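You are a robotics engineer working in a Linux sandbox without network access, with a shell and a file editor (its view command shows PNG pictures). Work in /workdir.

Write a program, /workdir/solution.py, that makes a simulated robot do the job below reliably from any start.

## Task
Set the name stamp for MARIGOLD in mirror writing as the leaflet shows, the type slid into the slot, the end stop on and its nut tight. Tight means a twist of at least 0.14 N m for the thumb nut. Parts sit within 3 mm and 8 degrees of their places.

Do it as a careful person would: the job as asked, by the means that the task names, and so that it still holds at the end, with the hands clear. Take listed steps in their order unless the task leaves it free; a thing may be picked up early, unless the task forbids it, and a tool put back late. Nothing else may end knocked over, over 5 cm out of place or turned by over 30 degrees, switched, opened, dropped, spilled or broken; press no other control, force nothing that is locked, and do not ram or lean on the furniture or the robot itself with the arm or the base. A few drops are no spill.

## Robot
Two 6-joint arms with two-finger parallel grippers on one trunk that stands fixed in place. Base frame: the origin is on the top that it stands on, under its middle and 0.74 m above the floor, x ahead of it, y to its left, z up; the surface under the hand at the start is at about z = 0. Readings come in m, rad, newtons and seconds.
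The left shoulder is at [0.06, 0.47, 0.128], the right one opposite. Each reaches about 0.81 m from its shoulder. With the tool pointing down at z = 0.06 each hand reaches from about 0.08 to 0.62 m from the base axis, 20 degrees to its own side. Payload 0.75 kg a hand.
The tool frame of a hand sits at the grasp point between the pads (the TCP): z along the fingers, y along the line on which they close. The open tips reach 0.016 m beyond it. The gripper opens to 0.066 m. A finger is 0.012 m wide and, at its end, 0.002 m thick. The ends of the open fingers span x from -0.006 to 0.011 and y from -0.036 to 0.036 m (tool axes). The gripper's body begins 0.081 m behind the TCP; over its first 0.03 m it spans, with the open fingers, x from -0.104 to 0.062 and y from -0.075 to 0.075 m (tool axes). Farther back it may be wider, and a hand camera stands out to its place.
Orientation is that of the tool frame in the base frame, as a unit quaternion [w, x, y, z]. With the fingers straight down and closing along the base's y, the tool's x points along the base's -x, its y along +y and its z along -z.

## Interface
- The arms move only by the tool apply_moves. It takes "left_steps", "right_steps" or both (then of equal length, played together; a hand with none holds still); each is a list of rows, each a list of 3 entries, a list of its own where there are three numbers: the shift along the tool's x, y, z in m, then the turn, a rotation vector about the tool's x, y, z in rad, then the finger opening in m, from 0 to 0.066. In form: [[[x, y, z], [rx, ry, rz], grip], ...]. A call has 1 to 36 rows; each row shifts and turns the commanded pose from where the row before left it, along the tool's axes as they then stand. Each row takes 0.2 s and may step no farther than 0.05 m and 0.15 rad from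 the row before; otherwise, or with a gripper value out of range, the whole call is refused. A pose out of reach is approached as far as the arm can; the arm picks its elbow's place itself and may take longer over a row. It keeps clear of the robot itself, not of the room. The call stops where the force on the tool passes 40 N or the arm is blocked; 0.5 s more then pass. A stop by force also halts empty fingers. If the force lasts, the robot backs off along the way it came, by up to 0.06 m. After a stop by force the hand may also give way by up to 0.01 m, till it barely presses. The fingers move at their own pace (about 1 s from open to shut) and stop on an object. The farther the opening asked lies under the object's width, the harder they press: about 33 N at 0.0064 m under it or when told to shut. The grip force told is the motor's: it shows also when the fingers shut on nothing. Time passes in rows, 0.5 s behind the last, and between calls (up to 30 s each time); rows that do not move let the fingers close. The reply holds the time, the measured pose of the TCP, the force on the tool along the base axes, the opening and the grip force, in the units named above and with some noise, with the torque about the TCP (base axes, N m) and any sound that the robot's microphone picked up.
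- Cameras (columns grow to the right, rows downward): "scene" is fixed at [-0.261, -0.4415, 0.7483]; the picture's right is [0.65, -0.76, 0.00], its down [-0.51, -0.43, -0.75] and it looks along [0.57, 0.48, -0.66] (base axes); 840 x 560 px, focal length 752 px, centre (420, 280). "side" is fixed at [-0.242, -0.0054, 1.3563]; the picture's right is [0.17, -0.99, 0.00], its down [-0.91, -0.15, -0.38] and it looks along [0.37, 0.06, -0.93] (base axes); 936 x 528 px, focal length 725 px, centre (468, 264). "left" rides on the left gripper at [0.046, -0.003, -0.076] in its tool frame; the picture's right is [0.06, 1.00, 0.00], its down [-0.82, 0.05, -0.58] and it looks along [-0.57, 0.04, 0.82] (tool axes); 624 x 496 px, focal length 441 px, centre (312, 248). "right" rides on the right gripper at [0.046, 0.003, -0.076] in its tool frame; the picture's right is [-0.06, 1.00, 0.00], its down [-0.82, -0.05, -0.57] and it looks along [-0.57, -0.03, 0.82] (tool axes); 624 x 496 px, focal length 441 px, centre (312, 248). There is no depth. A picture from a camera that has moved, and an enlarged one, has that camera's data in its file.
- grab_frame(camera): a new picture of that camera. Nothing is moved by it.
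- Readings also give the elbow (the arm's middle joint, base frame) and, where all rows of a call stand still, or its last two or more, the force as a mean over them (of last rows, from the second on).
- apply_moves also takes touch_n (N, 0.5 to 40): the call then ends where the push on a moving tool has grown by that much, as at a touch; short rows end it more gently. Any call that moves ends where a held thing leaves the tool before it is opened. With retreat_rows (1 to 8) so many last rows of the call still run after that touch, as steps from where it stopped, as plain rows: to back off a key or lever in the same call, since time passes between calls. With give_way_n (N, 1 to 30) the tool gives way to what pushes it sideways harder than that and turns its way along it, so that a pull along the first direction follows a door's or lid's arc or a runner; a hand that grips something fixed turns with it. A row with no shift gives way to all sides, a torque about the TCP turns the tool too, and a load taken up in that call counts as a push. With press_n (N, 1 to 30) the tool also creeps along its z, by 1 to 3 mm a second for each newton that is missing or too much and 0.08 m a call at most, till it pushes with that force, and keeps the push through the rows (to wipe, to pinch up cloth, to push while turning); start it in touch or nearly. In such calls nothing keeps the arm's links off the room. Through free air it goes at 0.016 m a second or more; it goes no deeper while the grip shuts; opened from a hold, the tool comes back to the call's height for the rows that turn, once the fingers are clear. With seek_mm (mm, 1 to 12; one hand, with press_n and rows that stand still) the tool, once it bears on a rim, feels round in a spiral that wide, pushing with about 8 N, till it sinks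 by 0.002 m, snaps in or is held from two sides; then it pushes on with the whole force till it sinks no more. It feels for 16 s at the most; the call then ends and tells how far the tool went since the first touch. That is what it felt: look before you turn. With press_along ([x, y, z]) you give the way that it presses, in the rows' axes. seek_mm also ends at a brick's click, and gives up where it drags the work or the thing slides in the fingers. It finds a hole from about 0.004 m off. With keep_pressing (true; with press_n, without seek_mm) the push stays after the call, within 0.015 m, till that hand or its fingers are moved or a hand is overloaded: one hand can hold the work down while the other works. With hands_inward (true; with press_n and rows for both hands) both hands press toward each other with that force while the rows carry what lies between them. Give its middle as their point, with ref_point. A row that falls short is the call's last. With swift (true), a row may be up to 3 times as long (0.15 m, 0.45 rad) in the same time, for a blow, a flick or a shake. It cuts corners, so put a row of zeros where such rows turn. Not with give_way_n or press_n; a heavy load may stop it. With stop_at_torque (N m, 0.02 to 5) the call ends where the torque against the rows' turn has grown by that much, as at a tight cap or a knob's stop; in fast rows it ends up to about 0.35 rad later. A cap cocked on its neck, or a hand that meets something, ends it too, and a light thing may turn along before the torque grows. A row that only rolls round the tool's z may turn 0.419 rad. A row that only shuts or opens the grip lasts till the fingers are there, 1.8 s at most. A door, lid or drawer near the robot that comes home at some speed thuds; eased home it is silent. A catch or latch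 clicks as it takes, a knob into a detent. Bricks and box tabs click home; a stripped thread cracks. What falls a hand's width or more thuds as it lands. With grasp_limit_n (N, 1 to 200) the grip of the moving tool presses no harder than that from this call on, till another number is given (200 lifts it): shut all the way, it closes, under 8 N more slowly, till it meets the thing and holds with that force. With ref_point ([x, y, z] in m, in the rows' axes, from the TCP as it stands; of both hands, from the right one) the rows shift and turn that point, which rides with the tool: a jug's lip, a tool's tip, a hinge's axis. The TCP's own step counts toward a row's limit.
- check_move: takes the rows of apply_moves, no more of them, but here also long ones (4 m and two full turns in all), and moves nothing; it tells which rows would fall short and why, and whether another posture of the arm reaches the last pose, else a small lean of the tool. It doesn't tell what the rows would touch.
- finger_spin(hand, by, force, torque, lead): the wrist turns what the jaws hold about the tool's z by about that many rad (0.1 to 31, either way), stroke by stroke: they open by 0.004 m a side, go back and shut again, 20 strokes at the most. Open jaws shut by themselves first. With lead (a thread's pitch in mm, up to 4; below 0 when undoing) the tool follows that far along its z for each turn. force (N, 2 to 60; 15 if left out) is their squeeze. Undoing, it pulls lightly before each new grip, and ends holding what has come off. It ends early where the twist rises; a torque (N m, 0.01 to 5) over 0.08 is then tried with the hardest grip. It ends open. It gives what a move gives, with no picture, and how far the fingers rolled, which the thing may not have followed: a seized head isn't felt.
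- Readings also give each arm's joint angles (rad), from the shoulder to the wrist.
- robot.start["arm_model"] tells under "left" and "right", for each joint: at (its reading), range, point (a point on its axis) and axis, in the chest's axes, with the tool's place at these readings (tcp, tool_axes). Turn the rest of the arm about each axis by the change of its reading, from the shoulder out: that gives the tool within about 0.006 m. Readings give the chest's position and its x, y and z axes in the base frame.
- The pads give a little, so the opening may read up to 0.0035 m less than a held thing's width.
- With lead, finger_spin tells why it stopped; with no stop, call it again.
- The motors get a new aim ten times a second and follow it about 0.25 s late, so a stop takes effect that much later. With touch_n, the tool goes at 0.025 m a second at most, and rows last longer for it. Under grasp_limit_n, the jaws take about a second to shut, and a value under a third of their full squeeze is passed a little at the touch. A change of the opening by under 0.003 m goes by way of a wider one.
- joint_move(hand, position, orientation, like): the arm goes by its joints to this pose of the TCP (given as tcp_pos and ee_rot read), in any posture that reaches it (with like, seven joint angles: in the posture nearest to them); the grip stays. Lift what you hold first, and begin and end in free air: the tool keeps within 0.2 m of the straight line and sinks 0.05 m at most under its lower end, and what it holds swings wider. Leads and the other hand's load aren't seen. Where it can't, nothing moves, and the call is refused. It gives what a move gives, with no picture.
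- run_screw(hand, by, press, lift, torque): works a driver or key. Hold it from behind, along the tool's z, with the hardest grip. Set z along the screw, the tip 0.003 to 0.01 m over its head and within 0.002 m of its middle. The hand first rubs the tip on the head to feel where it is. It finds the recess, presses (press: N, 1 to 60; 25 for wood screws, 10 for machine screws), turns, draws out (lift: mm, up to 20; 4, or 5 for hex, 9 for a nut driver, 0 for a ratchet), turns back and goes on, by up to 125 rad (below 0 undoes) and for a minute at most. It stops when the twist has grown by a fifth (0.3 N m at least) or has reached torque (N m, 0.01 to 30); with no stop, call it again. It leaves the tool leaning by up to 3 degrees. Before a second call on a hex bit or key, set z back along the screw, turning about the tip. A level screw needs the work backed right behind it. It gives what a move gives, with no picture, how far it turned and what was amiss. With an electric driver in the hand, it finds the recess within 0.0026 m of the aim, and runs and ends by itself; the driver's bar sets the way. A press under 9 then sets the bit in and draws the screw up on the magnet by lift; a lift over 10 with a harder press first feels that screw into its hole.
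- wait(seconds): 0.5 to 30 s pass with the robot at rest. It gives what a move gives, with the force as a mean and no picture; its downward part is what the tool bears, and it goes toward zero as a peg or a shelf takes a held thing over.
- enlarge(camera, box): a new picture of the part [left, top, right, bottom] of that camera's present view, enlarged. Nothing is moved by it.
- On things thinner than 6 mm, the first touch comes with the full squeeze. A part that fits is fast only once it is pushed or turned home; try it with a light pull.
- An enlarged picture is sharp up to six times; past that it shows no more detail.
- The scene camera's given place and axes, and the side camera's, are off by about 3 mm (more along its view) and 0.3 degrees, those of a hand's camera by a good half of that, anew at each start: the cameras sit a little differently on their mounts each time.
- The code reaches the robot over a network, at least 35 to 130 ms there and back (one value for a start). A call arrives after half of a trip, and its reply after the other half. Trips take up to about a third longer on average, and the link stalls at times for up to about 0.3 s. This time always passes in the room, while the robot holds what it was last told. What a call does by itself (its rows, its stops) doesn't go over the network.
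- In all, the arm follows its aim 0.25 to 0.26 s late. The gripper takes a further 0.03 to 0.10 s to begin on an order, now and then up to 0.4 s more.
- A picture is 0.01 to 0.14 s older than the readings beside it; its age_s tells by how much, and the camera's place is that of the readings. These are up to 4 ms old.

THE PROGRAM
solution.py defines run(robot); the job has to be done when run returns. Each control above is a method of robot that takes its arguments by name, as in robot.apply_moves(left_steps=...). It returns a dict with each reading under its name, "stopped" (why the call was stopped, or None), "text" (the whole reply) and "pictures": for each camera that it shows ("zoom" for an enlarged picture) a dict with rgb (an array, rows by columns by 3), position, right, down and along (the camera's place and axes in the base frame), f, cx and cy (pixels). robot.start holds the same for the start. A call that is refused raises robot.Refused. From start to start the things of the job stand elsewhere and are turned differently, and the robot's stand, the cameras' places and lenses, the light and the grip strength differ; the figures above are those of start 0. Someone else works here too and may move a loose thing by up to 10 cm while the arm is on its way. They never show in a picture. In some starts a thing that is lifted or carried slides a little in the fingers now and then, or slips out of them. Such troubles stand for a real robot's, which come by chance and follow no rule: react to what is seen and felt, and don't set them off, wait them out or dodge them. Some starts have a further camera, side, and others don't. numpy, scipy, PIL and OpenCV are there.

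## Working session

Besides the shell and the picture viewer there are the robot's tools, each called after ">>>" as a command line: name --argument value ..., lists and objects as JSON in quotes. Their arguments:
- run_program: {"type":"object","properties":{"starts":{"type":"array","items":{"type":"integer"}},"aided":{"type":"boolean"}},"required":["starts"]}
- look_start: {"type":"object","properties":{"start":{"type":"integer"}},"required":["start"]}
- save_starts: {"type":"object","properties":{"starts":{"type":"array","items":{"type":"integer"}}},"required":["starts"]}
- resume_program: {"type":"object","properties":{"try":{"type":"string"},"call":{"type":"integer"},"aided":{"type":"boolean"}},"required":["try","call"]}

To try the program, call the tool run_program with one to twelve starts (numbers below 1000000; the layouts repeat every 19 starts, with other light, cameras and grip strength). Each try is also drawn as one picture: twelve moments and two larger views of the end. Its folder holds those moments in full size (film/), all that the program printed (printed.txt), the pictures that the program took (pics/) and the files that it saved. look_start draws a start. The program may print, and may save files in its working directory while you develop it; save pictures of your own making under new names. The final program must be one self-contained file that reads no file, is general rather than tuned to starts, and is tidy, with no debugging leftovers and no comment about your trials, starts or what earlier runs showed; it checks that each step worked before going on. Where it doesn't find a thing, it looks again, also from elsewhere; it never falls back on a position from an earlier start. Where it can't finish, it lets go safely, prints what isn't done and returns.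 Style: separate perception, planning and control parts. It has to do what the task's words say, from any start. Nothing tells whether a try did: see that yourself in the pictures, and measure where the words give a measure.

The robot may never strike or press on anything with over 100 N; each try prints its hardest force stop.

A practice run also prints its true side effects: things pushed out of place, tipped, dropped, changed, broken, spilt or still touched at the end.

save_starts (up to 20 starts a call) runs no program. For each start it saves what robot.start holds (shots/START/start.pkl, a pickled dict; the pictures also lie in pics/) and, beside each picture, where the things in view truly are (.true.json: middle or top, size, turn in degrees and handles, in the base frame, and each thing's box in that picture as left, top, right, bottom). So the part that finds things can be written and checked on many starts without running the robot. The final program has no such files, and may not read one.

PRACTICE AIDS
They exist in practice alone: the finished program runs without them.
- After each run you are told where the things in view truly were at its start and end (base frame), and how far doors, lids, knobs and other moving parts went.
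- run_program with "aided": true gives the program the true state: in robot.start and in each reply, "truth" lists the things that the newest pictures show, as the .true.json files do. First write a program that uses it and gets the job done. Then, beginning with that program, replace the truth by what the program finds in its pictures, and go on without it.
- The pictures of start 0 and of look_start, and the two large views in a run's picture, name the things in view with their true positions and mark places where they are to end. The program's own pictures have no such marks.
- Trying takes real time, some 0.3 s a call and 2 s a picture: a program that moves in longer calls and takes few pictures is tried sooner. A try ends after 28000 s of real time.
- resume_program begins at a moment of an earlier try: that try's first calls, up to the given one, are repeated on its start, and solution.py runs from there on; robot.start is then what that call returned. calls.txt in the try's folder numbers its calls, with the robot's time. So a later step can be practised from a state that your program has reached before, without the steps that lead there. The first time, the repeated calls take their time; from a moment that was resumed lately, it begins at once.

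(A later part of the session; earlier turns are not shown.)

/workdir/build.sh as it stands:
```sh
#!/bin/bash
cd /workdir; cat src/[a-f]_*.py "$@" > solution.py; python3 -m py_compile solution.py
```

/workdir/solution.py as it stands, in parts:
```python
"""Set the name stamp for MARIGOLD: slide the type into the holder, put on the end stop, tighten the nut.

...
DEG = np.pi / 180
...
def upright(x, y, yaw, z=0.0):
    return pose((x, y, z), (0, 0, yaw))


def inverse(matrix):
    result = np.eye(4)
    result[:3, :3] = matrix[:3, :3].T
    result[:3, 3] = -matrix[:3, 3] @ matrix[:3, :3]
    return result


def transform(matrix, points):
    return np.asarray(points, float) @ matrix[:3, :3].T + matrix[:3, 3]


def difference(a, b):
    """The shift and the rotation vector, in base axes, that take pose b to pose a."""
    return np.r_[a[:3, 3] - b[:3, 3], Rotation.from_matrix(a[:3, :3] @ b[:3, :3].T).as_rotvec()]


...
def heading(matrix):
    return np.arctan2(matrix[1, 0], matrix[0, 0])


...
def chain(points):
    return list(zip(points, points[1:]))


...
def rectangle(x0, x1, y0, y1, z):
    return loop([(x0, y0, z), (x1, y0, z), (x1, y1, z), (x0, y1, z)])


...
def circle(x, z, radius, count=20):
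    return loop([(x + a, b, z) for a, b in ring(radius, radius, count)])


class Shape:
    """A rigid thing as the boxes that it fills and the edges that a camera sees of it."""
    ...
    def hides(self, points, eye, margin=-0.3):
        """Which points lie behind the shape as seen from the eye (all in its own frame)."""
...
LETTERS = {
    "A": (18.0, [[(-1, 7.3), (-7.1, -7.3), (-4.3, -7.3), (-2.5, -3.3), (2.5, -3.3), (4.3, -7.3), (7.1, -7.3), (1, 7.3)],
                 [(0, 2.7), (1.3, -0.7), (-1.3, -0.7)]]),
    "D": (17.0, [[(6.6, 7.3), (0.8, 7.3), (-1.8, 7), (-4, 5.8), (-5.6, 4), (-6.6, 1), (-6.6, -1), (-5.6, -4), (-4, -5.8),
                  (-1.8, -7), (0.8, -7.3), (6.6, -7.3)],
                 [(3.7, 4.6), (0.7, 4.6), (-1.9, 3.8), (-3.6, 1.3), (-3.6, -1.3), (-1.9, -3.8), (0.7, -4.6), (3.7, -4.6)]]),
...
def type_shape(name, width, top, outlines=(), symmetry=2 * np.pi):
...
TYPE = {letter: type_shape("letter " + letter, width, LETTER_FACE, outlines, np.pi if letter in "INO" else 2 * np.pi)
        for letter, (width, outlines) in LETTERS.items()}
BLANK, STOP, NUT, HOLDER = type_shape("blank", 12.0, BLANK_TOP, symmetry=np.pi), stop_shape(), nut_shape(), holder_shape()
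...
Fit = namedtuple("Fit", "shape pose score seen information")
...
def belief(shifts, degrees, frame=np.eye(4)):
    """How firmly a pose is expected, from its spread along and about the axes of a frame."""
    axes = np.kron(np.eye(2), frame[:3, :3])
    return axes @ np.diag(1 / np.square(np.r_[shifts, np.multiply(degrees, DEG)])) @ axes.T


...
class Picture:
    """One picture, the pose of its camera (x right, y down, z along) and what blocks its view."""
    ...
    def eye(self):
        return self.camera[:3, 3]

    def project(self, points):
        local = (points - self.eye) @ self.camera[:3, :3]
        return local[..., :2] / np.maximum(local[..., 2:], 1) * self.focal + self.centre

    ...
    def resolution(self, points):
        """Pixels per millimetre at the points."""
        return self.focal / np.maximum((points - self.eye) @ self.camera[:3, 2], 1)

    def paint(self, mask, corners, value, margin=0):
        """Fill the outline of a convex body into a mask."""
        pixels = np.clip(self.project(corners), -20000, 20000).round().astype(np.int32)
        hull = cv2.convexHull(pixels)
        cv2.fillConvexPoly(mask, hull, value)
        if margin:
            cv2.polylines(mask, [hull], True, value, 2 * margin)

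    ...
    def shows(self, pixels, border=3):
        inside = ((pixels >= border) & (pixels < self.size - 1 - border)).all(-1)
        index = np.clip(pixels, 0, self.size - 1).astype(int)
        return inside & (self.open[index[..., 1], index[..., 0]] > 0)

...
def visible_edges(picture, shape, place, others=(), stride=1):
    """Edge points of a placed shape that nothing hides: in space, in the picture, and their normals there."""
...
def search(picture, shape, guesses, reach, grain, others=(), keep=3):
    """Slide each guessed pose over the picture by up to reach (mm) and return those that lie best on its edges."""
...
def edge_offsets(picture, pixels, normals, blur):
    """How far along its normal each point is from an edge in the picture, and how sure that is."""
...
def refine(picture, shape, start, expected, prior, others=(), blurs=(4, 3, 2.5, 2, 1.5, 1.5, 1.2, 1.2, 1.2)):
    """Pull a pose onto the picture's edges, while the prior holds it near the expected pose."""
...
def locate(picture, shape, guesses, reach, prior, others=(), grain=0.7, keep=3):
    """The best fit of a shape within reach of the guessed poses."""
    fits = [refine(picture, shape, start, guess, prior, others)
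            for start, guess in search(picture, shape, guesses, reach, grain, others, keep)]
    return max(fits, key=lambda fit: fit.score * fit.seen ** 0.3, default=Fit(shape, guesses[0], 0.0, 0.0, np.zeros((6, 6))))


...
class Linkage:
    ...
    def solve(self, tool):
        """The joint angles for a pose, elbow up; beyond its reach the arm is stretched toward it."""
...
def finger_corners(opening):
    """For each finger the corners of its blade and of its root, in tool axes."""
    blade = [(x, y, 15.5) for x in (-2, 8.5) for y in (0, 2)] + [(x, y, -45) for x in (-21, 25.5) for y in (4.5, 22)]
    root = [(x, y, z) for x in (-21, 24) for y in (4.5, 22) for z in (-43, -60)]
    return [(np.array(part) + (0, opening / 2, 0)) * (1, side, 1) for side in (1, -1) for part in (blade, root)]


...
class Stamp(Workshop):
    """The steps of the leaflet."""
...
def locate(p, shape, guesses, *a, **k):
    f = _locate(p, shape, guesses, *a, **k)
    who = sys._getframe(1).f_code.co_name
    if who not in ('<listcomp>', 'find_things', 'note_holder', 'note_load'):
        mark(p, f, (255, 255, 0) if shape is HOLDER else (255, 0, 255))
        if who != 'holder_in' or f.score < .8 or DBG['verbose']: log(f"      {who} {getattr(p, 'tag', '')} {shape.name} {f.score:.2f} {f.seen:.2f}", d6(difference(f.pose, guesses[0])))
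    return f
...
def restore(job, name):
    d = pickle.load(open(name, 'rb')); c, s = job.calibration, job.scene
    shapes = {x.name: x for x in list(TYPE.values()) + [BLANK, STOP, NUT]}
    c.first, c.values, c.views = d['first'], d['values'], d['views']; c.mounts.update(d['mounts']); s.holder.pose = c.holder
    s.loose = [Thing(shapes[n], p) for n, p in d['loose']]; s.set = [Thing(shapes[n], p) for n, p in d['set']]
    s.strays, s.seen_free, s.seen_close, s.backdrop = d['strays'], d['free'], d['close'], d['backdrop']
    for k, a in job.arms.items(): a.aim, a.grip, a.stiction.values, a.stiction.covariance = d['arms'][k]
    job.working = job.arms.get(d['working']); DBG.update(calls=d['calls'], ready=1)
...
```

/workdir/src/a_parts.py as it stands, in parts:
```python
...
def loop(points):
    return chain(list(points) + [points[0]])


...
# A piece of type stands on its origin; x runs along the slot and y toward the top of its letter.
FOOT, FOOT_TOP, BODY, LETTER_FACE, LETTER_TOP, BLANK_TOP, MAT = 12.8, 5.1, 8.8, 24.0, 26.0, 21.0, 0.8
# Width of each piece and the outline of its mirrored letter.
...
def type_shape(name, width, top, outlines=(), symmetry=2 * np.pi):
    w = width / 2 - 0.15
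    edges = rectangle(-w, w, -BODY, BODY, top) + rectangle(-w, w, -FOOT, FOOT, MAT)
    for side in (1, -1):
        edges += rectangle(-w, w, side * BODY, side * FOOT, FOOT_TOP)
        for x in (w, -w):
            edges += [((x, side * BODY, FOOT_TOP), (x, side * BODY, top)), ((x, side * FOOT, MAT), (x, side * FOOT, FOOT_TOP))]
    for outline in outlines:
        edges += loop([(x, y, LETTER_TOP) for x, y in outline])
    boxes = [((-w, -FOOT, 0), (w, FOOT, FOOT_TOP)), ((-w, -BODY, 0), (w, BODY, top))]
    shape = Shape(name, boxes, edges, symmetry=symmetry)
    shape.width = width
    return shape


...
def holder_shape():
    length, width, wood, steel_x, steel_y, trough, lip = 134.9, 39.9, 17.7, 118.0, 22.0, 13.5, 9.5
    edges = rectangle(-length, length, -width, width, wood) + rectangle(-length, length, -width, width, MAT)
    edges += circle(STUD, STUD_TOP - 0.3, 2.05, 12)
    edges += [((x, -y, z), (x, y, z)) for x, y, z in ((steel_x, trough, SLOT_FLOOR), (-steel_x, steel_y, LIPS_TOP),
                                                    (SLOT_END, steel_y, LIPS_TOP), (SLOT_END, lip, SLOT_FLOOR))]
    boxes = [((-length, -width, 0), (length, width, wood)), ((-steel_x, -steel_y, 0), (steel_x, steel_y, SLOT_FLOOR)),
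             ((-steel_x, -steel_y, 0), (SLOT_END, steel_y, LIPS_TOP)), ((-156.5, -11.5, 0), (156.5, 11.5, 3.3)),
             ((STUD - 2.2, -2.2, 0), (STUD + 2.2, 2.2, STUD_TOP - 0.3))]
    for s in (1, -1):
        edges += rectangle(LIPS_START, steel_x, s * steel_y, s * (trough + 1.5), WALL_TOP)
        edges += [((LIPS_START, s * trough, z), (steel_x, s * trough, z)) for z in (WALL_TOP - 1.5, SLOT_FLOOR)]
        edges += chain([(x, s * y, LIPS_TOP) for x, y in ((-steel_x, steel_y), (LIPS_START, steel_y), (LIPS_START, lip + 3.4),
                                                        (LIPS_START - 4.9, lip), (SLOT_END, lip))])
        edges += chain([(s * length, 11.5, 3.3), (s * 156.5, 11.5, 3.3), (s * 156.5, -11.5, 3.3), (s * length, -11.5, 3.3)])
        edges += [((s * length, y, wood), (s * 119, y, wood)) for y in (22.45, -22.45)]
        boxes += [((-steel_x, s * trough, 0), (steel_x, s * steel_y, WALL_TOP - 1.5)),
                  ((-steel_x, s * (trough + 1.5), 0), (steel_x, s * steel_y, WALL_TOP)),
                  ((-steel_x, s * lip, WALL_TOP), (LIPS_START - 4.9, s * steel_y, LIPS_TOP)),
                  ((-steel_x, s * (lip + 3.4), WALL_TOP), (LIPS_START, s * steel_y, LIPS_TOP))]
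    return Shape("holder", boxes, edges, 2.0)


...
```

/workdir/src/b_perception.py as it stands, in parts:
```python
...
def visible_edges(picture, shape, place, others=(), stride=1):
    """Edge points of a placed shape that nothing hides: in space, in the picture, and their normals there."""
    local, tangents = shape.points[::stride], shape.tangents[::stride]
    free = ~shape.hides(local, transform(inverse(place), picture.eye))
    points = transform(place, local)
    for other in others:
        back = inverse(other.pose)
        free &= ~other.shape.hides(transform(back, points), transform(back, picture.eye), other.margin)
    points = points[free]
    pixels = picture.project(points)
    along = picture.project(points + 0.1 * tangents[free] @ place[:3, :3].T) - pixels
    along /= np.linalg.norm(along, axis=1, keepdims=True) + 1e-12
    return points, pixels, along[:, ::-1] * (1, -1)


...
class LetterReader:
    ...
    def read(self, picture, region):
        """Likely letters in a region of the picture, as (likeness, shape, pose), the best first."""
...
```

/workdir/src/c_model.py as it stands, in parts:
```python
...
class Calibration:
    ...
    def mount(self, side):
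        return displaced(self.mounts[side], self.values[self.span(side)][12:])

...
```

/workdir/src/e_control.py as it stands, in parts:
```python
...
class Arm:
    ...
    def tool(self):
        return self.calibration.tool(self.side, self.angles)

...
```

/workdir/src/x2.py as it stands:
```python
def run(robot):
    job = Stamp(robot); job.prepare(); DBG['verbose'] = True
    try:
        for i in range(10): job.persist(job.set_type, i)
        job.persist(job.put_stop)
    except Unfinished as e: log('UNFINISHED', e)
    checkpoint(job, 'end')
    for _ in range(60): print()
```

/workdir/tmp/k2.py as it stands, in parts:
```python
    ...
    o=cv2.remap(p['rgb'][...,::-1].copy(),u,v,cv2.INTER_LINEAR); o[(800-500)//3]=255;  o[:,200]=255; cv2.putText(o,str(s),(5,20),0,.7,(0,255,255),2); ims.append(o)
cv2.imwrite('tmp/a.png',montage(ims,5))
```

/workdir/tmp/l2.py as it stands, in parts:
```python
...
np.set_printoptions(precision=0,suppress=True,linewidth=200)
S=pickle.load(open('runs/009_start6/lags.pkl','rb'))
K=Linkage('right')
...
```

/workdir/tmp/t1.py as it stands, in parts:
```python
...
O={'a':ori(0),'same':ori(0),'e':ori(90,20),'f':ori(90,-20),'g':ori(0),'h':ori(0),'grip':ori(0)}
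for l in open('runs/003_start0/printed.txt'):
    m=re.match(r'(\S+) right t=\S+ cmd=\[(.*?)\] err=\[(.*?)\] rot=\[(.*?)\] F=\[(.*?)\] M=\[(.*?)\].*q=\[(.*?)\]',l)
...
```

```bash
cd /workdir && cat runs/010_start6/log.txt | sed 's/  */ /g'; tail -3 runs/010_start6/calls.txt
```

```text
[3] still [0. 0. 0. 0. 0. 0.] [ 2. 0. -1. 0. 0. 0.]
[4] still [0. 0. 0. 0. 0. 0.] [ 2. 0. -1. 0. 0. 0.]
[5] still [0. 0. 0. 0. 0. 0.] [ 2. 0. -3. 0. 0. 0.]
[6] still [0. 0. 0. 0. 0. 0.] [ 2. 1. -3. 0. 0. 0.]
[7] j4 [0. 0. 0. 0. 1.5 0. ] [ 2. 1. -3. 0. 0. 0.]
[8] j4 [0. 0. 0. 0. 3. 0.] [ 2. 1. -3. 0. -1. 0.]
[9] j4 [0. 0. 0. 0. 4.5 0. ] [ 2. 1. -3. 0. -1. 0.]
[10] j4 [0. 0. 0. 0. 6. 0.] [ 2. 1. -3. 0. -3. 0.]
[11] j4 [0. 0. 0. 0. 7.5 0. ] [ 2. 1. -3. 0. 2. 0.]
[12] j4 [0. 0. 0. 0. 9. 0.] [ 2. 1. -3. 0. 2. 0.]
[13] j4 [0. 0. 0. 0. 7.5 0. ] [ 2. 1. -5. 0. 2. 0.]
[14] j4 [0. 0. 0. 0. 6. 0.] [ 2. 1. -5. 0. 2. 0.]
[15] j4 [0. 0. 0. 0. 4.5 0. ] [ 2. 1. -5. 0. 2. 0.]
[16] j4 [0. 0. 0. 0. 3. 0.] [ 2. 1. -5. 0. -5. 0.]
[17] j4 [0. 0. 0. 0. 1.5 0. ] [ 2. 1. -5. 0. -5. 0.]
[18] j4 [0. 0. 0. 0. 0. 0.] [ 2. 3. -5. 0. -5. 0.]
[19] j4 [ 0. 0. 0. 0. -1.5 0. ] [ 2. 3. -5. 0. -5. 0.]
[20] j4 [ 0. 0. 0. 0. -3. 0.] [ 2. 3. -5. 0. -5. 0.]
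[21] j4 [ 0. 0. 0. 0. -4.5 0. ] [ 2. 3. -5. 0. -8. 0.]
[22] j4 [ 0. 0. 0. 0. -6. 0.] [ 2. 3. -5. 0. -8. 0.]
[23] j4 [ 0. 0. 0. 0. -7.5 0. ] [ 2. 3. -7. 0. -8. 0.]
[24] j4 [ 0. 0. 0. 0. -9. 0.] [ 2. 3. -7. 0. -8. 0.]
[25] j4 [0. 0. 0. 0. 0. 0.] [ 2. 3. -1. 0. -12. 0.]
[26] j3 [0. 0. 0. 1.5 0. 0. ] [ 2. 3. -1. 0. -12. 0.]
[27] j3 [0. 0. 0. 3. 0. 0.] [ 2. 3. -1. 0. -12. 0.]
[28] j3 [0. 0. 0. 4.5 0. 0. ] [ 2. 3. -1. 3. -8. 0.]
[29] j3 [0. 0. 0. 6. 0. 0.] [ 2. 3. -1. 3. -8. 0.]
[30] j3 [0. 0. 0. 7.5 0. 0. ] [ 2. 3. -1. 3. -8. 0.]
[31] j3 [0. 0. 0. 9. 0. 0.] [ 2. 3. -1. 3. -8. 0.]
[32] j3 [0. 0. 0. 7.5 0. 0. ] [ 2. 3. -1. 3. -8. 0.]
[33] j3 [0. 0. 0. 6. 0. 0.] [ 2. 3. -1. 3. -8. 0.]
[34] j3 [0. 0. 0. 4.5 0. 0. ] [ 2. 3. -1. 3. -8. 0.]
[35] j3 [0. 0. 0. 3. 0. 0.] [ 2. 3. -3. 3. -7. 0.]
[36] j3 [0. 0. 0. 1.5 0. 0. ] [ 2. 3. -3. 3. -7. -1.]
[37] j3 [0. 0. 0. 0. 0. 0.] [ 2. 3. -3. -2. -5. -1.]
[38] j3 [ 0. 0. 0. -1.5 0. 0. ] [ 2. 3. -3. -2. -5. -1.]
[39] j3 [ 0. 0. 0. -3. 0. 0.] [ 2. 3. -3. -2. -5. -1.]
[40] j3 [ 0. 0. 0. -4.5 0. 0. ] [ 2. 5. -3. -2. -5. -1.]
[41] j3 [ 0. 0. 0. -6. 0. 0.] [ 0. 5. -5. -2. -5. -1.]
[42] j3 [ 0. 0. 0. -7.5 0. 0. ] [ 0. 5. -5. -5. -3. -1.]
[43] j3 [ 0. 0. 0. -9. 0. 0.] [ 0. 5. -5. -5. -1. -1.]
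[44] j3 [0. 0. 0. 0. 0. 0.] [ 0. 5. -5. -5. -3. 9.]
[45] j0 [1. 0. 0. 0. 0. 0.] [ 2. 5. -5. -5. -3. 9.]
[46] j0 [2. 0. 0. 0. 0. 0.] [ 2. 5. -5. -2. -3. 2.]
[47] j0 [3. 0. 0. 0. 0. 0.] [ 2. 5. -5. -2. -7. 4.]
[48] j0 [4. 0. 0. 0. 0. 0.] [ 2. 5. -5. -2. -7. 4.]
[49] j0 [5. 0. 0. 0. 0. 0.] [ 2. 5. -5. -2. -7. 6.]
[50] j0 [6. 0. 0. 0. 0. 0.] [ 4. 5. -5. -2. -7. 6.]
[51] j0 [5. 0. 0. 0. 0. 0.] [ 4. 5. -5. -2. -7. 6.]
[52] j0 [4. 0. 0. 0. 0. 0.] [ 4. 5. -3. -2. -7. 6.]
[53] j0 [3. 0. 0. 0. 0. 0.] [ 4. 5. -3. -2. -7. 6.]
[54] j0 [2. 0. 0. 0. 0. 0.] [ 4. 5. -3. -2. -7. 6.]
[55] j0 [1. 0. 0. 0. 0. 0.] [ 4. 5. -3. -2. -8. 6.]
[56] j0 [0. 0. 0. 0. 0. 0.] [ 4. 5. -3. -2. -8. 6.]
[57] j0 [-1. 0. 0. 0. 0. 0.] [ 4. 5. -1. -2. -8. 6.]
[58] j0 [-2. 0. 0. 0. 0. 0.] [ 2. 5. -1. -2. -8. 4.]
[59] j0 [-3. 0. 0. 0. 0. 0.] [ 2. 5. -1. -2. -8. 4.]
[60] j0 [-4. 0. 0. 0. 0. 0.] [ 2. 5. -1. -2. -8. 2.]
[61] j0 [-5. 0. 0. 0. 0. 0.] [ 2. 5. -1. -2. -8. 2.]
[62] j0 [-6. 0. 0. 0. 0. 0.] [ 0. 5. -1. -2. -8. 2.]
[63] j0 [0. 0. 0. 0. 0. 0.] [ 0. 5. -1. -2. -8. 6.]
[64] j2 [0. 0. 3. 0. 0. 0.] [ 0. 5. 0. -2. -3. 6.]
[65] j2 [0. 0. 6. 0. 0. 0.] [ 0. 5. 0. -2. -3. 6.]
[66] j2 [0. 0. 9. 0. 0. 0.] [ 0. 5. 4. -2. -8. 6.]
[67] j2 [ 0. 0. 12. 0. 0. 0.] [ 0. 5. 4. -2. -3. 7.]
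[68] j2 [ 0. 0. 15. 0. 0. 0.] [ 0. 5. 4. -2. -3. 7.]
[69] j2 [ 0. 0. 18. 0. 0. 0.] [ 0. 5. 11. -2. -8. 7.]
[70] j2 [ 0. 0. 15. 0. 0. 0.] [ 0. 5. 11. -2. -8. 7.]
[71] j2 [ 0. 0. 12. 0. 0. 0.] [ 0. 5. 11. -2. -5. 7.]
[72] j2 [0. 0. 9. 0. 0. 0.] [ 0. 5. 9. -2. -1. 7.]
[73] j2 [0. 0. 6. 0. 0. 0.] [ 0. 5. -1. -2. 4. 2.]
[74] j2 [0. 0. 3. 0. 0. 0.] [ 0. 5. -3. -2. 4. 2.]
[75] j2 [0. 0. 0. 0. 0. 0.] [ 0. 5. -5. 1. 0. 2.]
[76] j2 [ 0. 0. -3. 0. 0. 0.] [ 0. 5. -5. -4. -3. 4.]
[77] j2 [ 0. 0. -6. 0. 0. 0.] [ 0. 5. -5. -4. -3. 4.]
[78] j2 [ 0. 0. -9. 0. 0. 0.] [ 0. 5. -10. -4. 0. 4.]
[79] j2 [ 0. 0. -12. 0. 0. 0.] [ 0. 5. -10. 1. -1. 4.]
[80] j2 [ 0. 0. -15. 0. 0. 0.] [ 0. 5. -12. 1. -7. 4.]
[81] j2 [ 0. 0. -18. 0. 0. 0.] [ 0. 5. -14. 1. -7. 4.]
[82] j2 [0. 0. 0. 0. 0. 0.] [ 0. 5. -7. -2. -8. 4.]
[83] j1 [0. 4. 0. 0. 0. 0.] [ 0. 5. -5. -2. -8. 4.]
[84] j1 [0. 8. 0. 0. 0. 0.] [ 0. 5. -5. -2. -8. 4.]
[85] j1 [ 0. 12. 0. 0. 0. 0.] [ 0. 7. -3. -2. -14. 4.]
[86] j1 [ 0. 16. 0. 0. 0. 0.] [ 0. 14. -3. -2. -8. 4.]
[87] j1 [ 0. 20. 0. 0. 0. 0.] [ 0. 14. -3. -2. -8. 4.]
[88] j1 [ 0. 24. 0. 0. 0. 0.] [ 0. 21. -3. -2. -5. 4.]
[89] j1 [ 0. 20. 0. 0. 0. 0.] [ 0. 21. -3. -2. -5. 4.]
[90] j1 [ 0. 16. 0. 0. 0. 0.] [ 0. 21. -3. -2. -8. 4.]
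[91] j1 [ 0. 12. 0. 0. 0. 0.] [ 0. 21. -3. -2. -5. 4.]
[92] j1 [0. 8. 0. 0. 0. 0.] [ 0. 21. -3. -2. -10. 4.]
[93] j1 [0. 4. 0. 0. 0. 0.] [ 0. 21. -3. -2. -7. 4.]
[94] j1 [0. 0. 0. 0. 0. 0.] [ 0. 21. -3. -2. -5. 4.]
[95] j1 [ 0. -4. 0. 0. 0. 0.] [ 0. 21. -3. -2. -3. 4.]
[96] j1 [ 0. -8. 0. 0. 0. 0.] [ 0. 17. -3. -2. -5. 4.]
[97] j1 [ 0. -12. 0. 0. 0. 0.] [ 0. 17. -5. -2. -3. 4.]
[98] j1 [ 0. -16. 0. 0. 0. 0.] [ 0. 14. -8. -2. 0. 4.]
[99] j1 [ 0. -20. 0. 0. 0. 0.] [ 0. 10. -10. -2. -1. 4.]
[100] j1 [ 0. -24. 0. 0. 0. 0.] [ 0. 5. -10. -2. -1. 4.]
[101] j1 [0. 0. 0. 0. 0. 0.] [ 0. 3. -5. 0. -8. 4.]
[102] wait [ 0. 3. -3. 0. -10. 4.]
[103] wait [ 0. 3. -1. 0. -10. 4.]
[104] wait [ 0. 3. -1. 0. -10. 4.]
[105] swing [ 0. 3. 0. 0. -10. 4.]
[106] swing [ 0. 3. 0. 0. -10. 4.]
[107] swing [ 0. 3. 0. 0. -10. 4.]
[108] swing [ 0. 3. 0. -2. -10. 4.]
[109] swing [ 0. 3. 0. -2. -10. 4.]
[110] swing j4 [0. 0. 0. 0. 1.5 0. ] [ 0. 3. 0. -2. -10. 4.]
[111] swing j4 [0. 0. 0. 0. 3. 0.] [ 0. 3. 0. -2. 0. 4.]
[112] swing j4 [0. 0. 0. 0. 4.5 0. ] [ 0. 3. 0. -2. -1. 4.]
[113] swing j4 [0. 0. 0. 0. 6. 0.] [ 0. 3. 0. -2. -1. 4.]
[114] swing j4 [0. 0. 0. 0. 7.5 0. ] [ 0. 3. 0. -2. -1. 4.]
[115] swing j4 [0. 0. 0. 0. 9. 0.] [ 0. 3. 0. -2. -5. 4.]
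[116] swing j4 [0. 0. 0. 0. 7.5 0. ] [ 0. 3. -1. -2. 4. 4.]
[117] swing j4 [0. 0. 0. 0. 6. 0.] [ 0. 3. -1. -2. 4. 4.]
[118] swing j4 [0. 0. 0. 0. 4.5 0. ] [ 0. 3. -1. -2. 4. 4.]
[119] swing j4 [0. 0. 0. 0. 3. 0.] [ 0. 3. -1. -2. 4. 4.]
[120] swing j4 [0. 0. 0. 0. 1.5 0. ] [ 0. 3. -3. -2. 4. 4.]
[121] swing j4 [0. 0. 0. 0. 0. 0.] [ 0. 3. -5. -2. 4. 4.]
[122] swing j4 [ 0. 0. 0. 0. -1.5 0. ] [ 0. 3. -5. -2. 4. 4.]
[123] swing j4 [ 0. 0. 0. 0. -3. 0.] [ 0. 3. -5. -2. 2. 4.]
[124] swing j4 [ 0. 0. 0. 0. -4.5 0. ] [ 2. 3. -1. -2. -17. 4.]
[125] swing j4 [ 0. 0. 0. 0. -6. 0.] [ 2. 3. -1. -2. -17. 4.]
[126] swing j4 [ 0. 0. 0. 0. -7.5 0. ] [ 2. 3. -1. -2. -17. 4.]
[127] swing j4 [ 0. 0. 0. 0. -9. 0.] [ 2. 3. -1. -2. -17. 4.]
[128] swing j4 [0. 0. 0. 0. 0. 0.] [ 2. 3. -1. -2. -7. 4.]
[129] swing j0 [1. 0. 0. 0. 0. 0.] [ 2. 3. -1. -2. -7. 4.]
[130] swing j0 [2. 0. 0. 0. 0. 0.] [ 2. 3. -1. -2. -7. 4.]
[131] swing j0 [3. 0. 0. 0. 0. 0.] [ 2. 3. -1. -2. -7. 4.]
[132] swing j0 [4. 0. 0. 0. 0. 0.] [ 2. 3. -3. -2. -7. 4.]
[133] swing j0 [5. 0. 0. 0. 0. 0.] [ 4. 5. -3. -2. -7. 4.]
[134] swing j0 [6. 0. 0. 0. 0. 0.] [ 4. 5. -3. -2. -7. 4.]
[135] swing j0 [5. 0. 0. 0. 0. 0.] [ 4. 5. -3. -2. -8. 4.]
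[136] swing j0 [4. 0. 0. 0. 0. 0.] [ 4. 5. -3. -2. -8. 2.]
[137] swing j0 [3. 0. 0. 0. 0. 0.] [ 4. 5. -1. -2. -8. 2.]
[138] swing j0 [2. 0. 0. 0. 0. 0.] [ 4. 5. -1. -2. -8. 0.]
[139] swing j0 [1. 0. 0. 0. 0. 0.] [ 4. 5. -1. -2. -8. -1.]
[140] swing j0 [0. 0. 0. 0. 0. 0.] [ 4. 3. -1. -2. -8. 4.]
[141] swing j0 [-1. 0. 0. 0. 0. 0.] [ 4. 3. -1. -2. -8. 4.]
[142] swing j0 [-2. 0. 0. 0. 0. 0.] [ 4. 3. -1. -2. -8. 4.]
[143] swing j0 [-3. 0. 0. 0. 0. 0.] [ 2. 3. -1. -2. -8. 4.]
[144] swing j0 [-4. 0. 0. 0. 0. 0.] [ 2. 3. -1. -2. -8. 4.]
[145] swing j0 [-5. 0. 0. 0. 0. 0.] [ 0. 3. -1. -2. -8. 2.]
[146] swing j0 [-6. 0. 0. 0. 0. 0.] [ 0. 3. -1. -2. -8. 2.]
[147] swing j0 [0. 0. 0. 0. 0. 0.] [-1. 3. -1. -2. -8. 2.]
145 149.0 s joint_move
146 149.8 s joint_move
147 150.6 s joint_move
```

```bash
cd /workdir && cat > dev/off.py <<'EOF'
import sys,pickle,re,glob,time; sys.path.insert(0,'/workdir')
import solution as so
from solution import *
SHAPES={x.name:x for x in list(TYPE.values())+[BLANK,STOP,NUT]}
def load(f):
    d=pickle.load(open(f,'rb'))
    p=Picture(dict(rgb=cv2.imdecode(d['png'],1),f=d['f'],cx=d['centre'][0]+.5,cy=d['centre'][1]+.5),d['camera'])
    for c in finger_corners(d['opening']): p.paint(p.open,transform(d['tool'],c),0,7)
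    p.d=d; return p
def draw(p,fits,scale=1,colour=(255,0,255),others=()):
    im=cv2.resize(p.rgb[...,::-1],None,fx=scale,fy=scale,interpolation=cv2.INTER_CUBIC)
    for f in fits:
        _,px,_=visible_edges(p,f.shape,f.pose,others)
        for u in px[p.shows(px)]: cv2.circle(im,tuple(int(x) for x in ((u+.5)*scale)),0 if scale<2 else 1,colour,-1)
    return im
def job_from(run,name,start=0):
    class R: pass
    r=R(); r.start=pickle.load(open(f'/workdir/shots/{start%19}/start.pkl','rb'))
    job=Stamp(r); restore(job,f'{run}/{name}.pkl'); return job
EOF
cat > tmp/m1.py <<'EOF'
import sys; sys.path.insert(0,'dev')
from off import *
np.set_printoptions(precision=2,suppress=True,linewidth=200)
obs=[]
for run in sorted(glob.glob('runs/009_*')):
    cur=None
    for l in open(run+'/printed.txt'):
        m=re.search(r'take (.*) at \[(.*?)\] (-?\d+)',l)
        if m: cur=(SHAPES[m[1]],upright(*[float(x) for x in m[2].split()[:2]],int(m[3])*DEG))
        if 'lowered' in l: cur=None
        m=re.search(r'  (take|grip) (p\d+) (.*?) (\d\.\d\d) ',l)
        if m and cur and float(m[4])>.7:
            p=load(f'{run}/{m[2]}.pkl'); f=locate(p,cur[0],[cur[1]],5,belief((8,8,1),(.3,.3,5)))
            obs.append([p,cur[0].name,f.pose])
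print(len(obs))
def make(name,q):
    B,F,FT,FACE,TOP,BT,M,dw,gs,bB,bdw,sx0,sx1,sb,st,sp,sF,sh,sr=q
    so.BODY,so.FOOT,so.FOOT_TOP,so.LETTER_TOP,so.MAT=B,F,FT,TOP,M
    if name=='blank': so.BODY=bB; return type_shape(name,12+2*bdw,BT)
    if name=='end stop':
        F=sF;e=rectangle(sx0,sb,-F,F,st)+circle(sh,sp,sr,16)+[((sx0,-F,M),(sx0,F,M)),((sb,-F,sp),(sb,F,sp))]+[((sx1,-10,z),(sx1,10,z)) for z in (M,sp)]
        for y in (F,-F): e+=chain([(31,y,M),(sx0,y,M),(sx0,y,st)])+chain([(31,y,sp),(sb,y,sp),(sb,y,st)])
        return Shape(name,[((sx0,-F,0),(sx1,F,sp)),((sx0,-F,0),(sb,F,st))],e,1.5)
    w,o=LETTERS[name[-1]]; return type_shape(name,w+2*dw,FACE,[np.array(x)*gs for x in o])
names='B F FT FACE TOP BT M dw gs bB bdw sx0 sx1 sb st sp sF sh sr'.split()
q=np.array([8.8,12.8,5.1,24,26,21,.8,0,1,8.8,0,-34,34,-19.3,18.3,4,12.8,19.4,3.8])+1e-3; q0=q.copy()
pr=np.full(len(q),1/.7**2); pr[8]=1/.02**2; pr[4]=1/.03**2
for it in range(6):
    H=np.diag(pr); g=pr*(q0-q); zs=[]; sc=[]
    for o in obs:
        p,name,T=o; sh=make(name,q); flat=upright(*T[:2,3],heading(T)); P0=belief((8,8,1),(.4,.4,5))
        f=refine(p,sh,T,flat,P0,(),(2,1.5,1.2,1.2)); T=o[2]=f.pose; zs.append(T[2,3]); sc.append(f.score)
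        free=~sh.hides(sh.points,transform(inverse(T),p.eye)); pts,px,n=visible_edges(p,sh,T); ok=p.shows(px)
        off,w=edge_offsets(p,px,n,1.5); w=w*ok/4
        inward=-(n*(px-p.centre)).sum(1)/p.focal; pull=np.c_[n,inward]@p.camera[:3,:3].T*p.resolution(pts)[:,None]
        Jp=np.c_[pull,np.cross(pts-T[:3,3],pull)]; Jq=np.zeros((len(px),len(q)))
        for k in range(len(q)):
            s2=make(name,q+1e-5*np.eye(len(q))[k])
            if len(s2.points)==len(sh.points): Jq[:,k]=(((s2.points-sh.points)[free]/1e-5@T[:3,:3].T)*pull).sum(1)
        A=Jp.T*w@Jp+P0; B=Jp.T*w@Jq; bp=1.3*Jp.T*w@off+P0@difference(flat,T)
        H+=Jq.T*w@Jq-B.T@np.linalg.solve(A,B); g+=1.3*Jq.T*w@off-B.T@np.linalg.solve(A,bp)
    q=q+np.linalg.solve(H,g); print(it,round(np.mean(zs),2),round(np.std(zs),2),round(np.mean(sc),3),' '.join(f'{a}={b:.2f}' for a,b in zip(names,q)))
ims=[]
for o in [x for x in obs if x[1]=='blank'][::3][:4]+[x for x in obs if x[1]=='end stop'][:2]:
    p,name,T=o; im=draw(p,[Fit(make(name,q),T,0,0,0)],3); u=(p.project(transform(T,(0,0,10)))*3).astype(int); im=np.pad(im,((300,300),(300,300),(0,0))); ims.append(im[u[1]:u[1]+600,u[0]:u[0]+600])
cv2.imwrite('tmp/a.png',np.vstack([np.hstack(ims[:3]),np.hstack(ims[3:6])]))
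EOF
python3 tmp/m1.py; python3 -c "
import json
for t in json.load(open('shots/0/pics/000_scene.true.json')).get('things',[]) if isinstance(json.load(open('shots/0/pics/000_scene.true.json')),dict) else json.load(open('shots/0/pics/000_scene.true.json')): print({k:v for k,v in t.items() if k!='box'})" | cut -c1-200
```

```text
81
0 0.88 0.4 0.884 B=8.80 F=12.93 FT=5.37 FACE=24.12 TOP=26.02 BT=21.25 M=1.35 dw=-0.02 gs=1.03 bB=8.80 bdw=0.02 sx0=-34.30 sx1=33.88 sb=-19.43 st=18.38 sp=3.77 sF=12.88 sh=19.97 sr=3.46
1 0.23 0.46 0.901 B=8.82 F=12.98 FT=5.23 FACE=24.07 TOP=26.00 BT=21.07 M=1.22 dw=-0.03 gs=1.03 bB=8.85 bdw=0.04 sx0=-34.44 sx1=34.00 sb=-19.42 st=17.65 sp=3.14 sF=12.98 sh=19.99 sr=3.50
2 0.08 0.46 0.901 B=8.82 F=12.98 FT=5.21 FACE=24.07 TOP=26.01 BT=21.06 M=1.21 dw=-0.04 gs=1.03 bB=8.85 bdw=0.04 sx0=-34.52 sx1=34.08 sb=-19.49 st=17.51 sp=2.86 sF=13.00 sh=20.04 sr=3.51
3 0.1 0.47 0.903 B=8.82 F=12.99 FT=5.21 FACE=24.08 TOP=26.01 BT=21.07 M=1.22 dw=-0.04 gs=1.03 bB=8.85 bdw=0.04 sx0=-34.53 sx1=34.09 sb=-19.50 st=17.50 sp=2.83 sF=13.01 sh=20.05 sr=3.51
4 0.09 0.47 0.903 B=8.82 F=12.99 FT=5.21 FACE=24.08 TOP=26.01 BT=21.06 M=1.22 dw=-0.04 gs=1.03 bB=8.85 bdw=0.04 sx0=-34.52 sx1=34.09 sb=-19.50 st=17.49 sp=2.83 sF=13.01 sh=20.04 sr=3.51
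5 0.09 0.47 0.903 B=8.82 F=12.99 FT=5.21 FACE=24.08 TOP=26.01 BT=21.05 M=1.21 dw=-0.04 gs=1.03 bB=8.85 bdw=0.04 sx0=-34.53 sx1=34.09 sb=-19.50 st=17.48 sp=2.82 sF=13.01 sh=20.05 sr=3.51
{'name': 'blank spacer', 'centre': [0.176, -0.006, 0.011], 'size': [0.012, 0.026, 0.021], 'yaw': -104.0, 'tilt': 0, 'foot_top_z': [0.0, 0.021]}
{'name': 'letter d type', 'centre': [0.152, -0.106, 0.013], 'size': [0.017, 0.026, 0.026], 'yaw': -126.0, 'tilt': 0, 'foot_top_z': [0.0, 0.026]}
{'name': 'letter l type', 'centre': [0.251, 0.119, 0.013], 'size': [0.014, 0.026, 0.026], 'yaw': -24.0, 'tilt': 0, 'foot_top_z': [0.0, 0.026]}
{'name': 'letter o type', 'centre': [0.259, -0.099, 0.013], 'size': [0.019, 0.026, 0.026], 'yaw': 166.0, 'tilt': 0, 'foot_top_z': [0.0, 0.026]}
{'name': 'letter g type', 'centre': [0.136, 0.27, 0.013], 'size': [0.017, 0.026, 0.026], 'yaw': -177.0, 'tilt': 0, 'foot_top_z': [0.0, 0.026]}
{'name': 'letter i type', 'centre': [0.231, -0.293, 0.013], 'size': [0.011, 0.026, 0.026], 'yaw': 77.0, 'tilt': 0, 'foot_top_z': [0.0, 0.026]}
{'name': 'letter r type', 'centre': [0.49, 0.054, 0.013], 'size': [0.016, 0.026, 0.026], 'yaw': -137.0, 'tilt': 0, 'foot_top_z': [0.0, 0.026]}
{'name': 'letter a type', 'centre': [0.225, 0.007, 0.013], 'size': [0.018, 0.026, 0.026], 'yaw': -72.0, 'tilt': 0, 'foot_top_z': [0.0, 0.026]}
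{'name': 'letter m type', 'centre': [0.262, 0.169, 0.013], 'size': [0.021, 0.026, 0.026], 'yaw': 163.0, 'tilt': 0, 'foot_top_z': [0.0, 0.026]}
{'name': 'blank spacer', 'centre': [0.232, -0.196, 0.011], 'size': [0.012, 0.026, 0.021], 'yaw': -49.0, 'tilt': 0, 'foot_top_z': [0.0, 0.021]}
{'name': 'end stop', 'centre': [0.106, 0.061, 0.01], 'size': [0.068, 0.026, 0.019], 'yaw': 135.0, 'tilt': 0, 'foot_top_z': [0.0, 0.019]}
{'name': 'thumb nut', 'centre': [0.184, 0.145, 0.007], 'size': [0.02, 0.02, 0.014], 'yaw': 27.0, 'tilt': 0, 'foot_top_z': [0.0, 0.014]}
{'name': 'letter n type', 'centre': [0.39, -0.24, 0.013], 'size': [0.019, 0.026, 0.026], 'yaw': -94.0, 'tilt': 0, 'foot_top_z': [0.0, 0.026]}
{'name': 'type holder', 'centre': [0.335, 0.02, 0.021], 'size': [0.236, 0.044, 0.022], 'yaw': -90.0, 'tilt': 0, 'foot_top_z': [0.01, 0.032]}
{'name': 'letter e type', 'centre': [0.39, 0.28, 0.013], 'size': [0.015, 0.026, 0.026], 'yaw': -87.0, 'tilt': 0, 'foot_top_z': [0.0, 0.026]}
{'name': 'knurled nut', 'centre': [0.43, -0.45, 0.005], 'size': [0.018, 0.018, 0.01], 'yaw': -90.0, 'tilt': 0, 'foot_top_z': [0.0, 0.011]}
```

View /workdir/tmp/a.png

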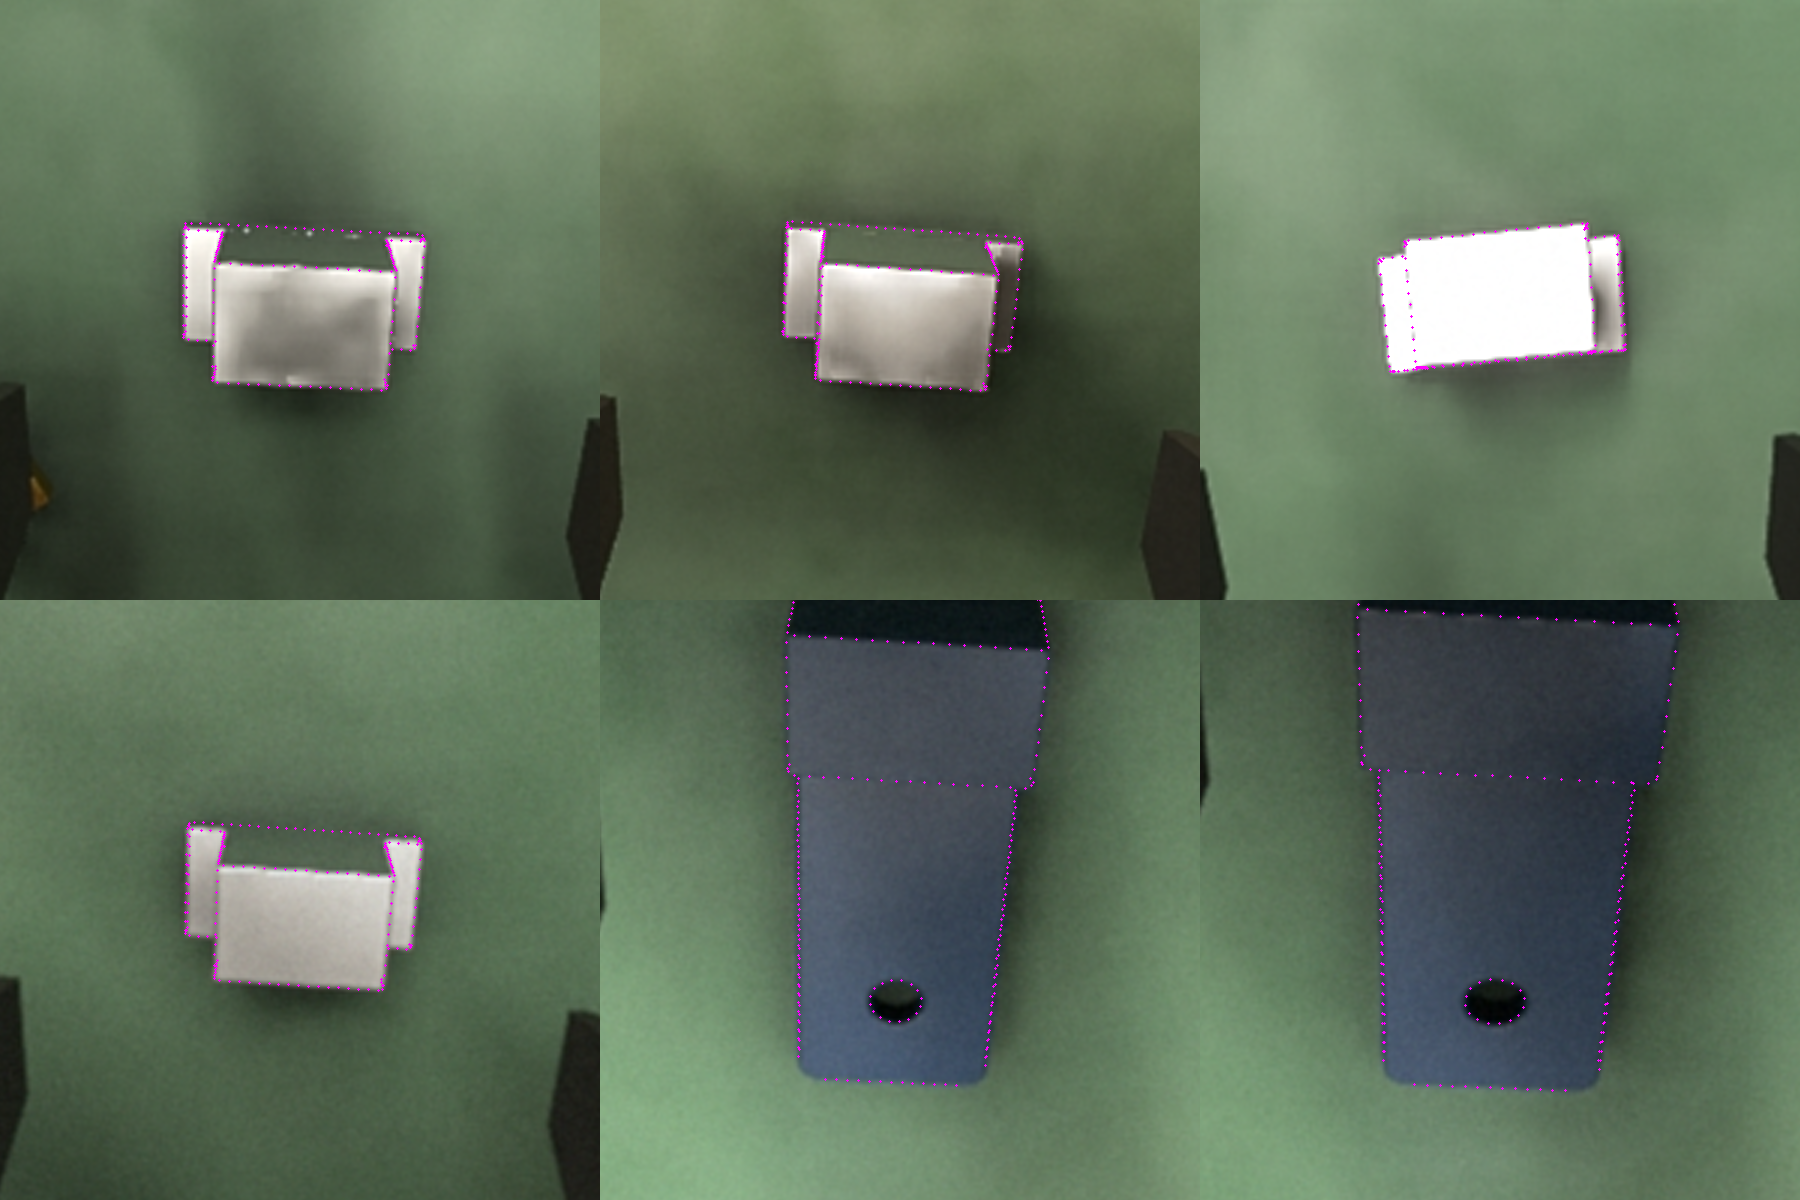

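```bash
cd /workdir && python3 - <<'EOF'
p='src/a_parts.py'; s=open(p).read()
s=s.replace('FOOT, FOOT_TOP, BODY, LETTER_FACE, LETTER_TOP, BLANK_TOP, MAT = 12.8, 5.1, 8.8, 24.0, 26.0, 21.0, 0.8','FOOT, FOOT_TOP, BODY, LETTER_FACE, LETTER_TOP, BLANK_TOP = 13.0, 5.2, 8.83, 24.1, 26.0, 21.0\n# The mat hides so much of what stands on it.\nMAT = 1.0')
s=s.replace('rectangle(-w, w, -FOOT, FOOT, MAT)','rectangle(-w, w, -FOOT, FOOT, 0)').replace('((x, side * FOOT, MAT), (x, side * FOOT, FOOT_TOP))','((x, side * FOOT, 0), (x, side * FOOT, FOOT_TOP))')
s=s.replace('edges += loop([(x, y, LETTER_TOP) for x, y in outline])','edges += loop([(1.03 * x, 1.03 * y, LETTER_TOP) for x, y in outline])')
open(p,'w').write(s)
p='src/b_perception.py'; s=open(p).read()
s=s.replace('''    points = transform(place, local)
    for other in others:''','''    points = transform(place, local)
    if points[:, 2].min() < 3:
        points[:, 2] = np.maximum(points[:, 2], points[:, 2].min() + MAT)
    for other in others:''')
open(p,'w').write(s)
p='src/a_parts.py'; s=open(p).read()
s=s.replace('rectangle(-length, length, -width, width, MAT)','rectangle(-length, length, -width, width, 0)')
open(p,'w').write(s)
EOF
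./build.sh src/z_debug.py src/x2.py; cat > tmp/m2.py <<'EOF'
import sys; sys.path.insert(0,'dev')
from off import *
np.set_printoptions(precision=2,suppress=True,linewidth=200)
obs=[]
for run,st in (('runs/009_start0',0),('runs/009_start3',3),('runs/009_start6',6)):
    job=job_from(run,'state',st)
    for f in sorted(glob.glob(run+'/p*.pkl')):
        p=load(f); d=p.d
        if d['call']>61 and (d['opening']<30 or (st==6 and d['call']>446)): continue
        p.camera=job.calibration.tool(d['side'],d['angles'])@job.calibration.mount(d['side'])
        for t in job.scene.loose:
            if t.shape in (STOP,NUT) and p.shows(p.project(transform(t.pose,t.shape.corners))).all() and 1.5<p.resolution(t.middle)<6:
                fit=locate(p,t.shape,[t.pose],4,belief((8,8,1),(.3,.3,5)))
                if fit.score>.7: obs.append([p,t.shape.name,fit.pose])
print(len(obs),sum(o[1]=='end stop' for o in obs))
def make(name,q):
    sx0,sx1,sb,st,sp,sF,sh,sr,nr,nt,nb=q; M=0
    if name=='end stop':
        F=sF;e=rectangle(sx0,sb,-F,F,st)+circle(sh,sp,sr,16)+[((sx0,-F,M),(sx0,F,M)),((sb,-F,sp),(sb,F,sp))]+[((sx1,-10,z),(sx1,10,z)) for z in (M,sp)]
        for y in (F,-F): e+=chain([(31,y,M),(sx0,y,M),(sx0,y,st)])+chain([(31,y,sp),(sb,y,sp),(sb,y,st)])
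        return Shape(name,[((sx0,-F,0),(sx1,F,sp)),((sx0,-F,0),(sb,F,st))],e,1.5)
    boxes = [((-x, -y, 0), (x, y, nt)) for x, y in ((9.4, 2.6), (8.4, 4.9), (6.9, 6.9), (4.9, 8.4), (2.6, 9.4))]
    return Shape(name, boxes, circle(0, nt, nr, 48) + circle(0, 0, nb, 40), symmetry=DEG)
names='sx0 sx1 sb st sp sF sh sr nr nt nb'.split()
q=np.array([-34,34,-19.3,18.6,4,13,19.4,3.6,9.9,13.5,9.6])+1e-3; q0=q.copy()
pr=np.full(len(q),1/.7**2); pr[1]=1/.03**2
for it in range(6):
    H=np.diag(pr); g=pr*(q0-q); zs=[]; sc=[]
    for o in obs:
        p,name,T=o; sh=make(name,q); flat=upright(*T[:2,3],heading(T)); P0=belief((8,8,1),(.4,.4,5))
        f=refine(p,sh,T,flat,P0,(),(2,1.5,1.2,1.2)); T=o[2]=f.pose; zs.append(T[2,3]); sc.append(f.score)
        free=~sh.hides(sh.points,transform(inverse(T),p.eye)); pts,px,n=visible_edges(p,sh,T); ok=p.shows(px)
        off,w=edge_offsets(p,px,n,1.5); w=w*ok/4
        inward=-(n*(px-p.centre)).sum(1)/p.focal; pull=np.c_[n,inward]@p.camera[:3,:3].T*p.resolution(pts)[:,None]
        Jp=np.c_[pull,np.cross(pts-T[:3,3],pull)]; Jq=np.zeros((len(px),len(q)))
        for k in range(len(q)):
            s2=make(name,q+1e-5*np.eye(len(q))[k])
            if len(s2.points)==len(sh.points): Jq[:,k]=(((s2.points-sh.points)[free]/1e-5@T[:3,:3].T)*pull).sum(1)
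        A=Jp.T*w@Jp+P0; B=Jp.T*w@Jq; bp=1.3*Jp.T*w@off+P0@difference(flat,T)
        H+=Jq.T*w@Jq-B.T@np.linalg.solve(A,B); g+=1.3*Jq.T*w@off-B.T@np.linalg.solve(A,bp)
    q=q+np.linalg.solve(H,g); print(it,round(np.mean(zs),2),round(np.std(zs),2),round(np.mean(sc),3),' '.join(f'{a}={b:.2f}' for a,b in zip(names,q)))
ims=[]
key=lambda o:-o[0].resolution(o[2][:3,3])
for o in sorted([x for x in obs if x[1]!='end stop'],key=key)[:4]+sorted([x for x in obs if x[1]=='end stop'],key=key)[3:7]:
    p,name,T=o; k=5 if name!='end stop' else 3; im=draw(p,[Fit(make(name,q),T,0,0,0)],k); u=(p.project(transform(T,(0,0,10)))*k).astype(int); im=np.pad(im,((200,200),(200,200),(0,0))); ims.append(im[u[1]:u[1]+400,u[0]:u[0]+400])
cv2.imwrite('tmp/a.png',np.vstack([np.hstack(ims[:4]),np.hstack(ims[4:8])]))
EOF
python3 tmp/m2.py
```

```text
19 9
0 -0.82 0.69 0.865 sx0=-33.49 sx1=34.00 sb=-18.69 st=17.83 sp=3.78 sF=12.85 sh=20.20 sr=3.48 nr=9.84 nt=12.58 nb=9.53
1 0.07 0.63 0.909 sx0=-33.53 sx1=34.00 sb=-18.69 st=17.72 sp=3.66 sF=12.87 sh=20.15 sr=3.50 nr=9.84 nt=12.53 nb=9.52
2 0.09 0.65 0.909 sx0=-33.55 sx1=34.00 sb=-18.70 st=17.67 sp=3.61 sF=12.87 sh=20.15 sr=3.49 nr=9.85 nt=12.54 nb=9.52
3 0.09 0.65 0.909 sx0=-33.55 sx1=34.00 sb=-18.70 st=17.65 sp=3.58 sF=12.87 sh=20.15 sr=3.49 nr=9.85 nt=12.54 nb=9.52
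4 0.1 0.66 0.909 sx0=-33.56 sx1=34.00 sb=-18.71 st=17.64 sp=3.57 sF=12.87 sh=20.15 sr=3.49 nr=9.85 nt=12.54 nb=9.52
5 0.1 0.66 0.909 sx0=-33.56 sx1=34.00 sb=-18.71 st=17.64 sp=3.57 sF=12.87 sh=20.15 sr=3.49 nr=9.85 nt=12.54 nb=9.52
```

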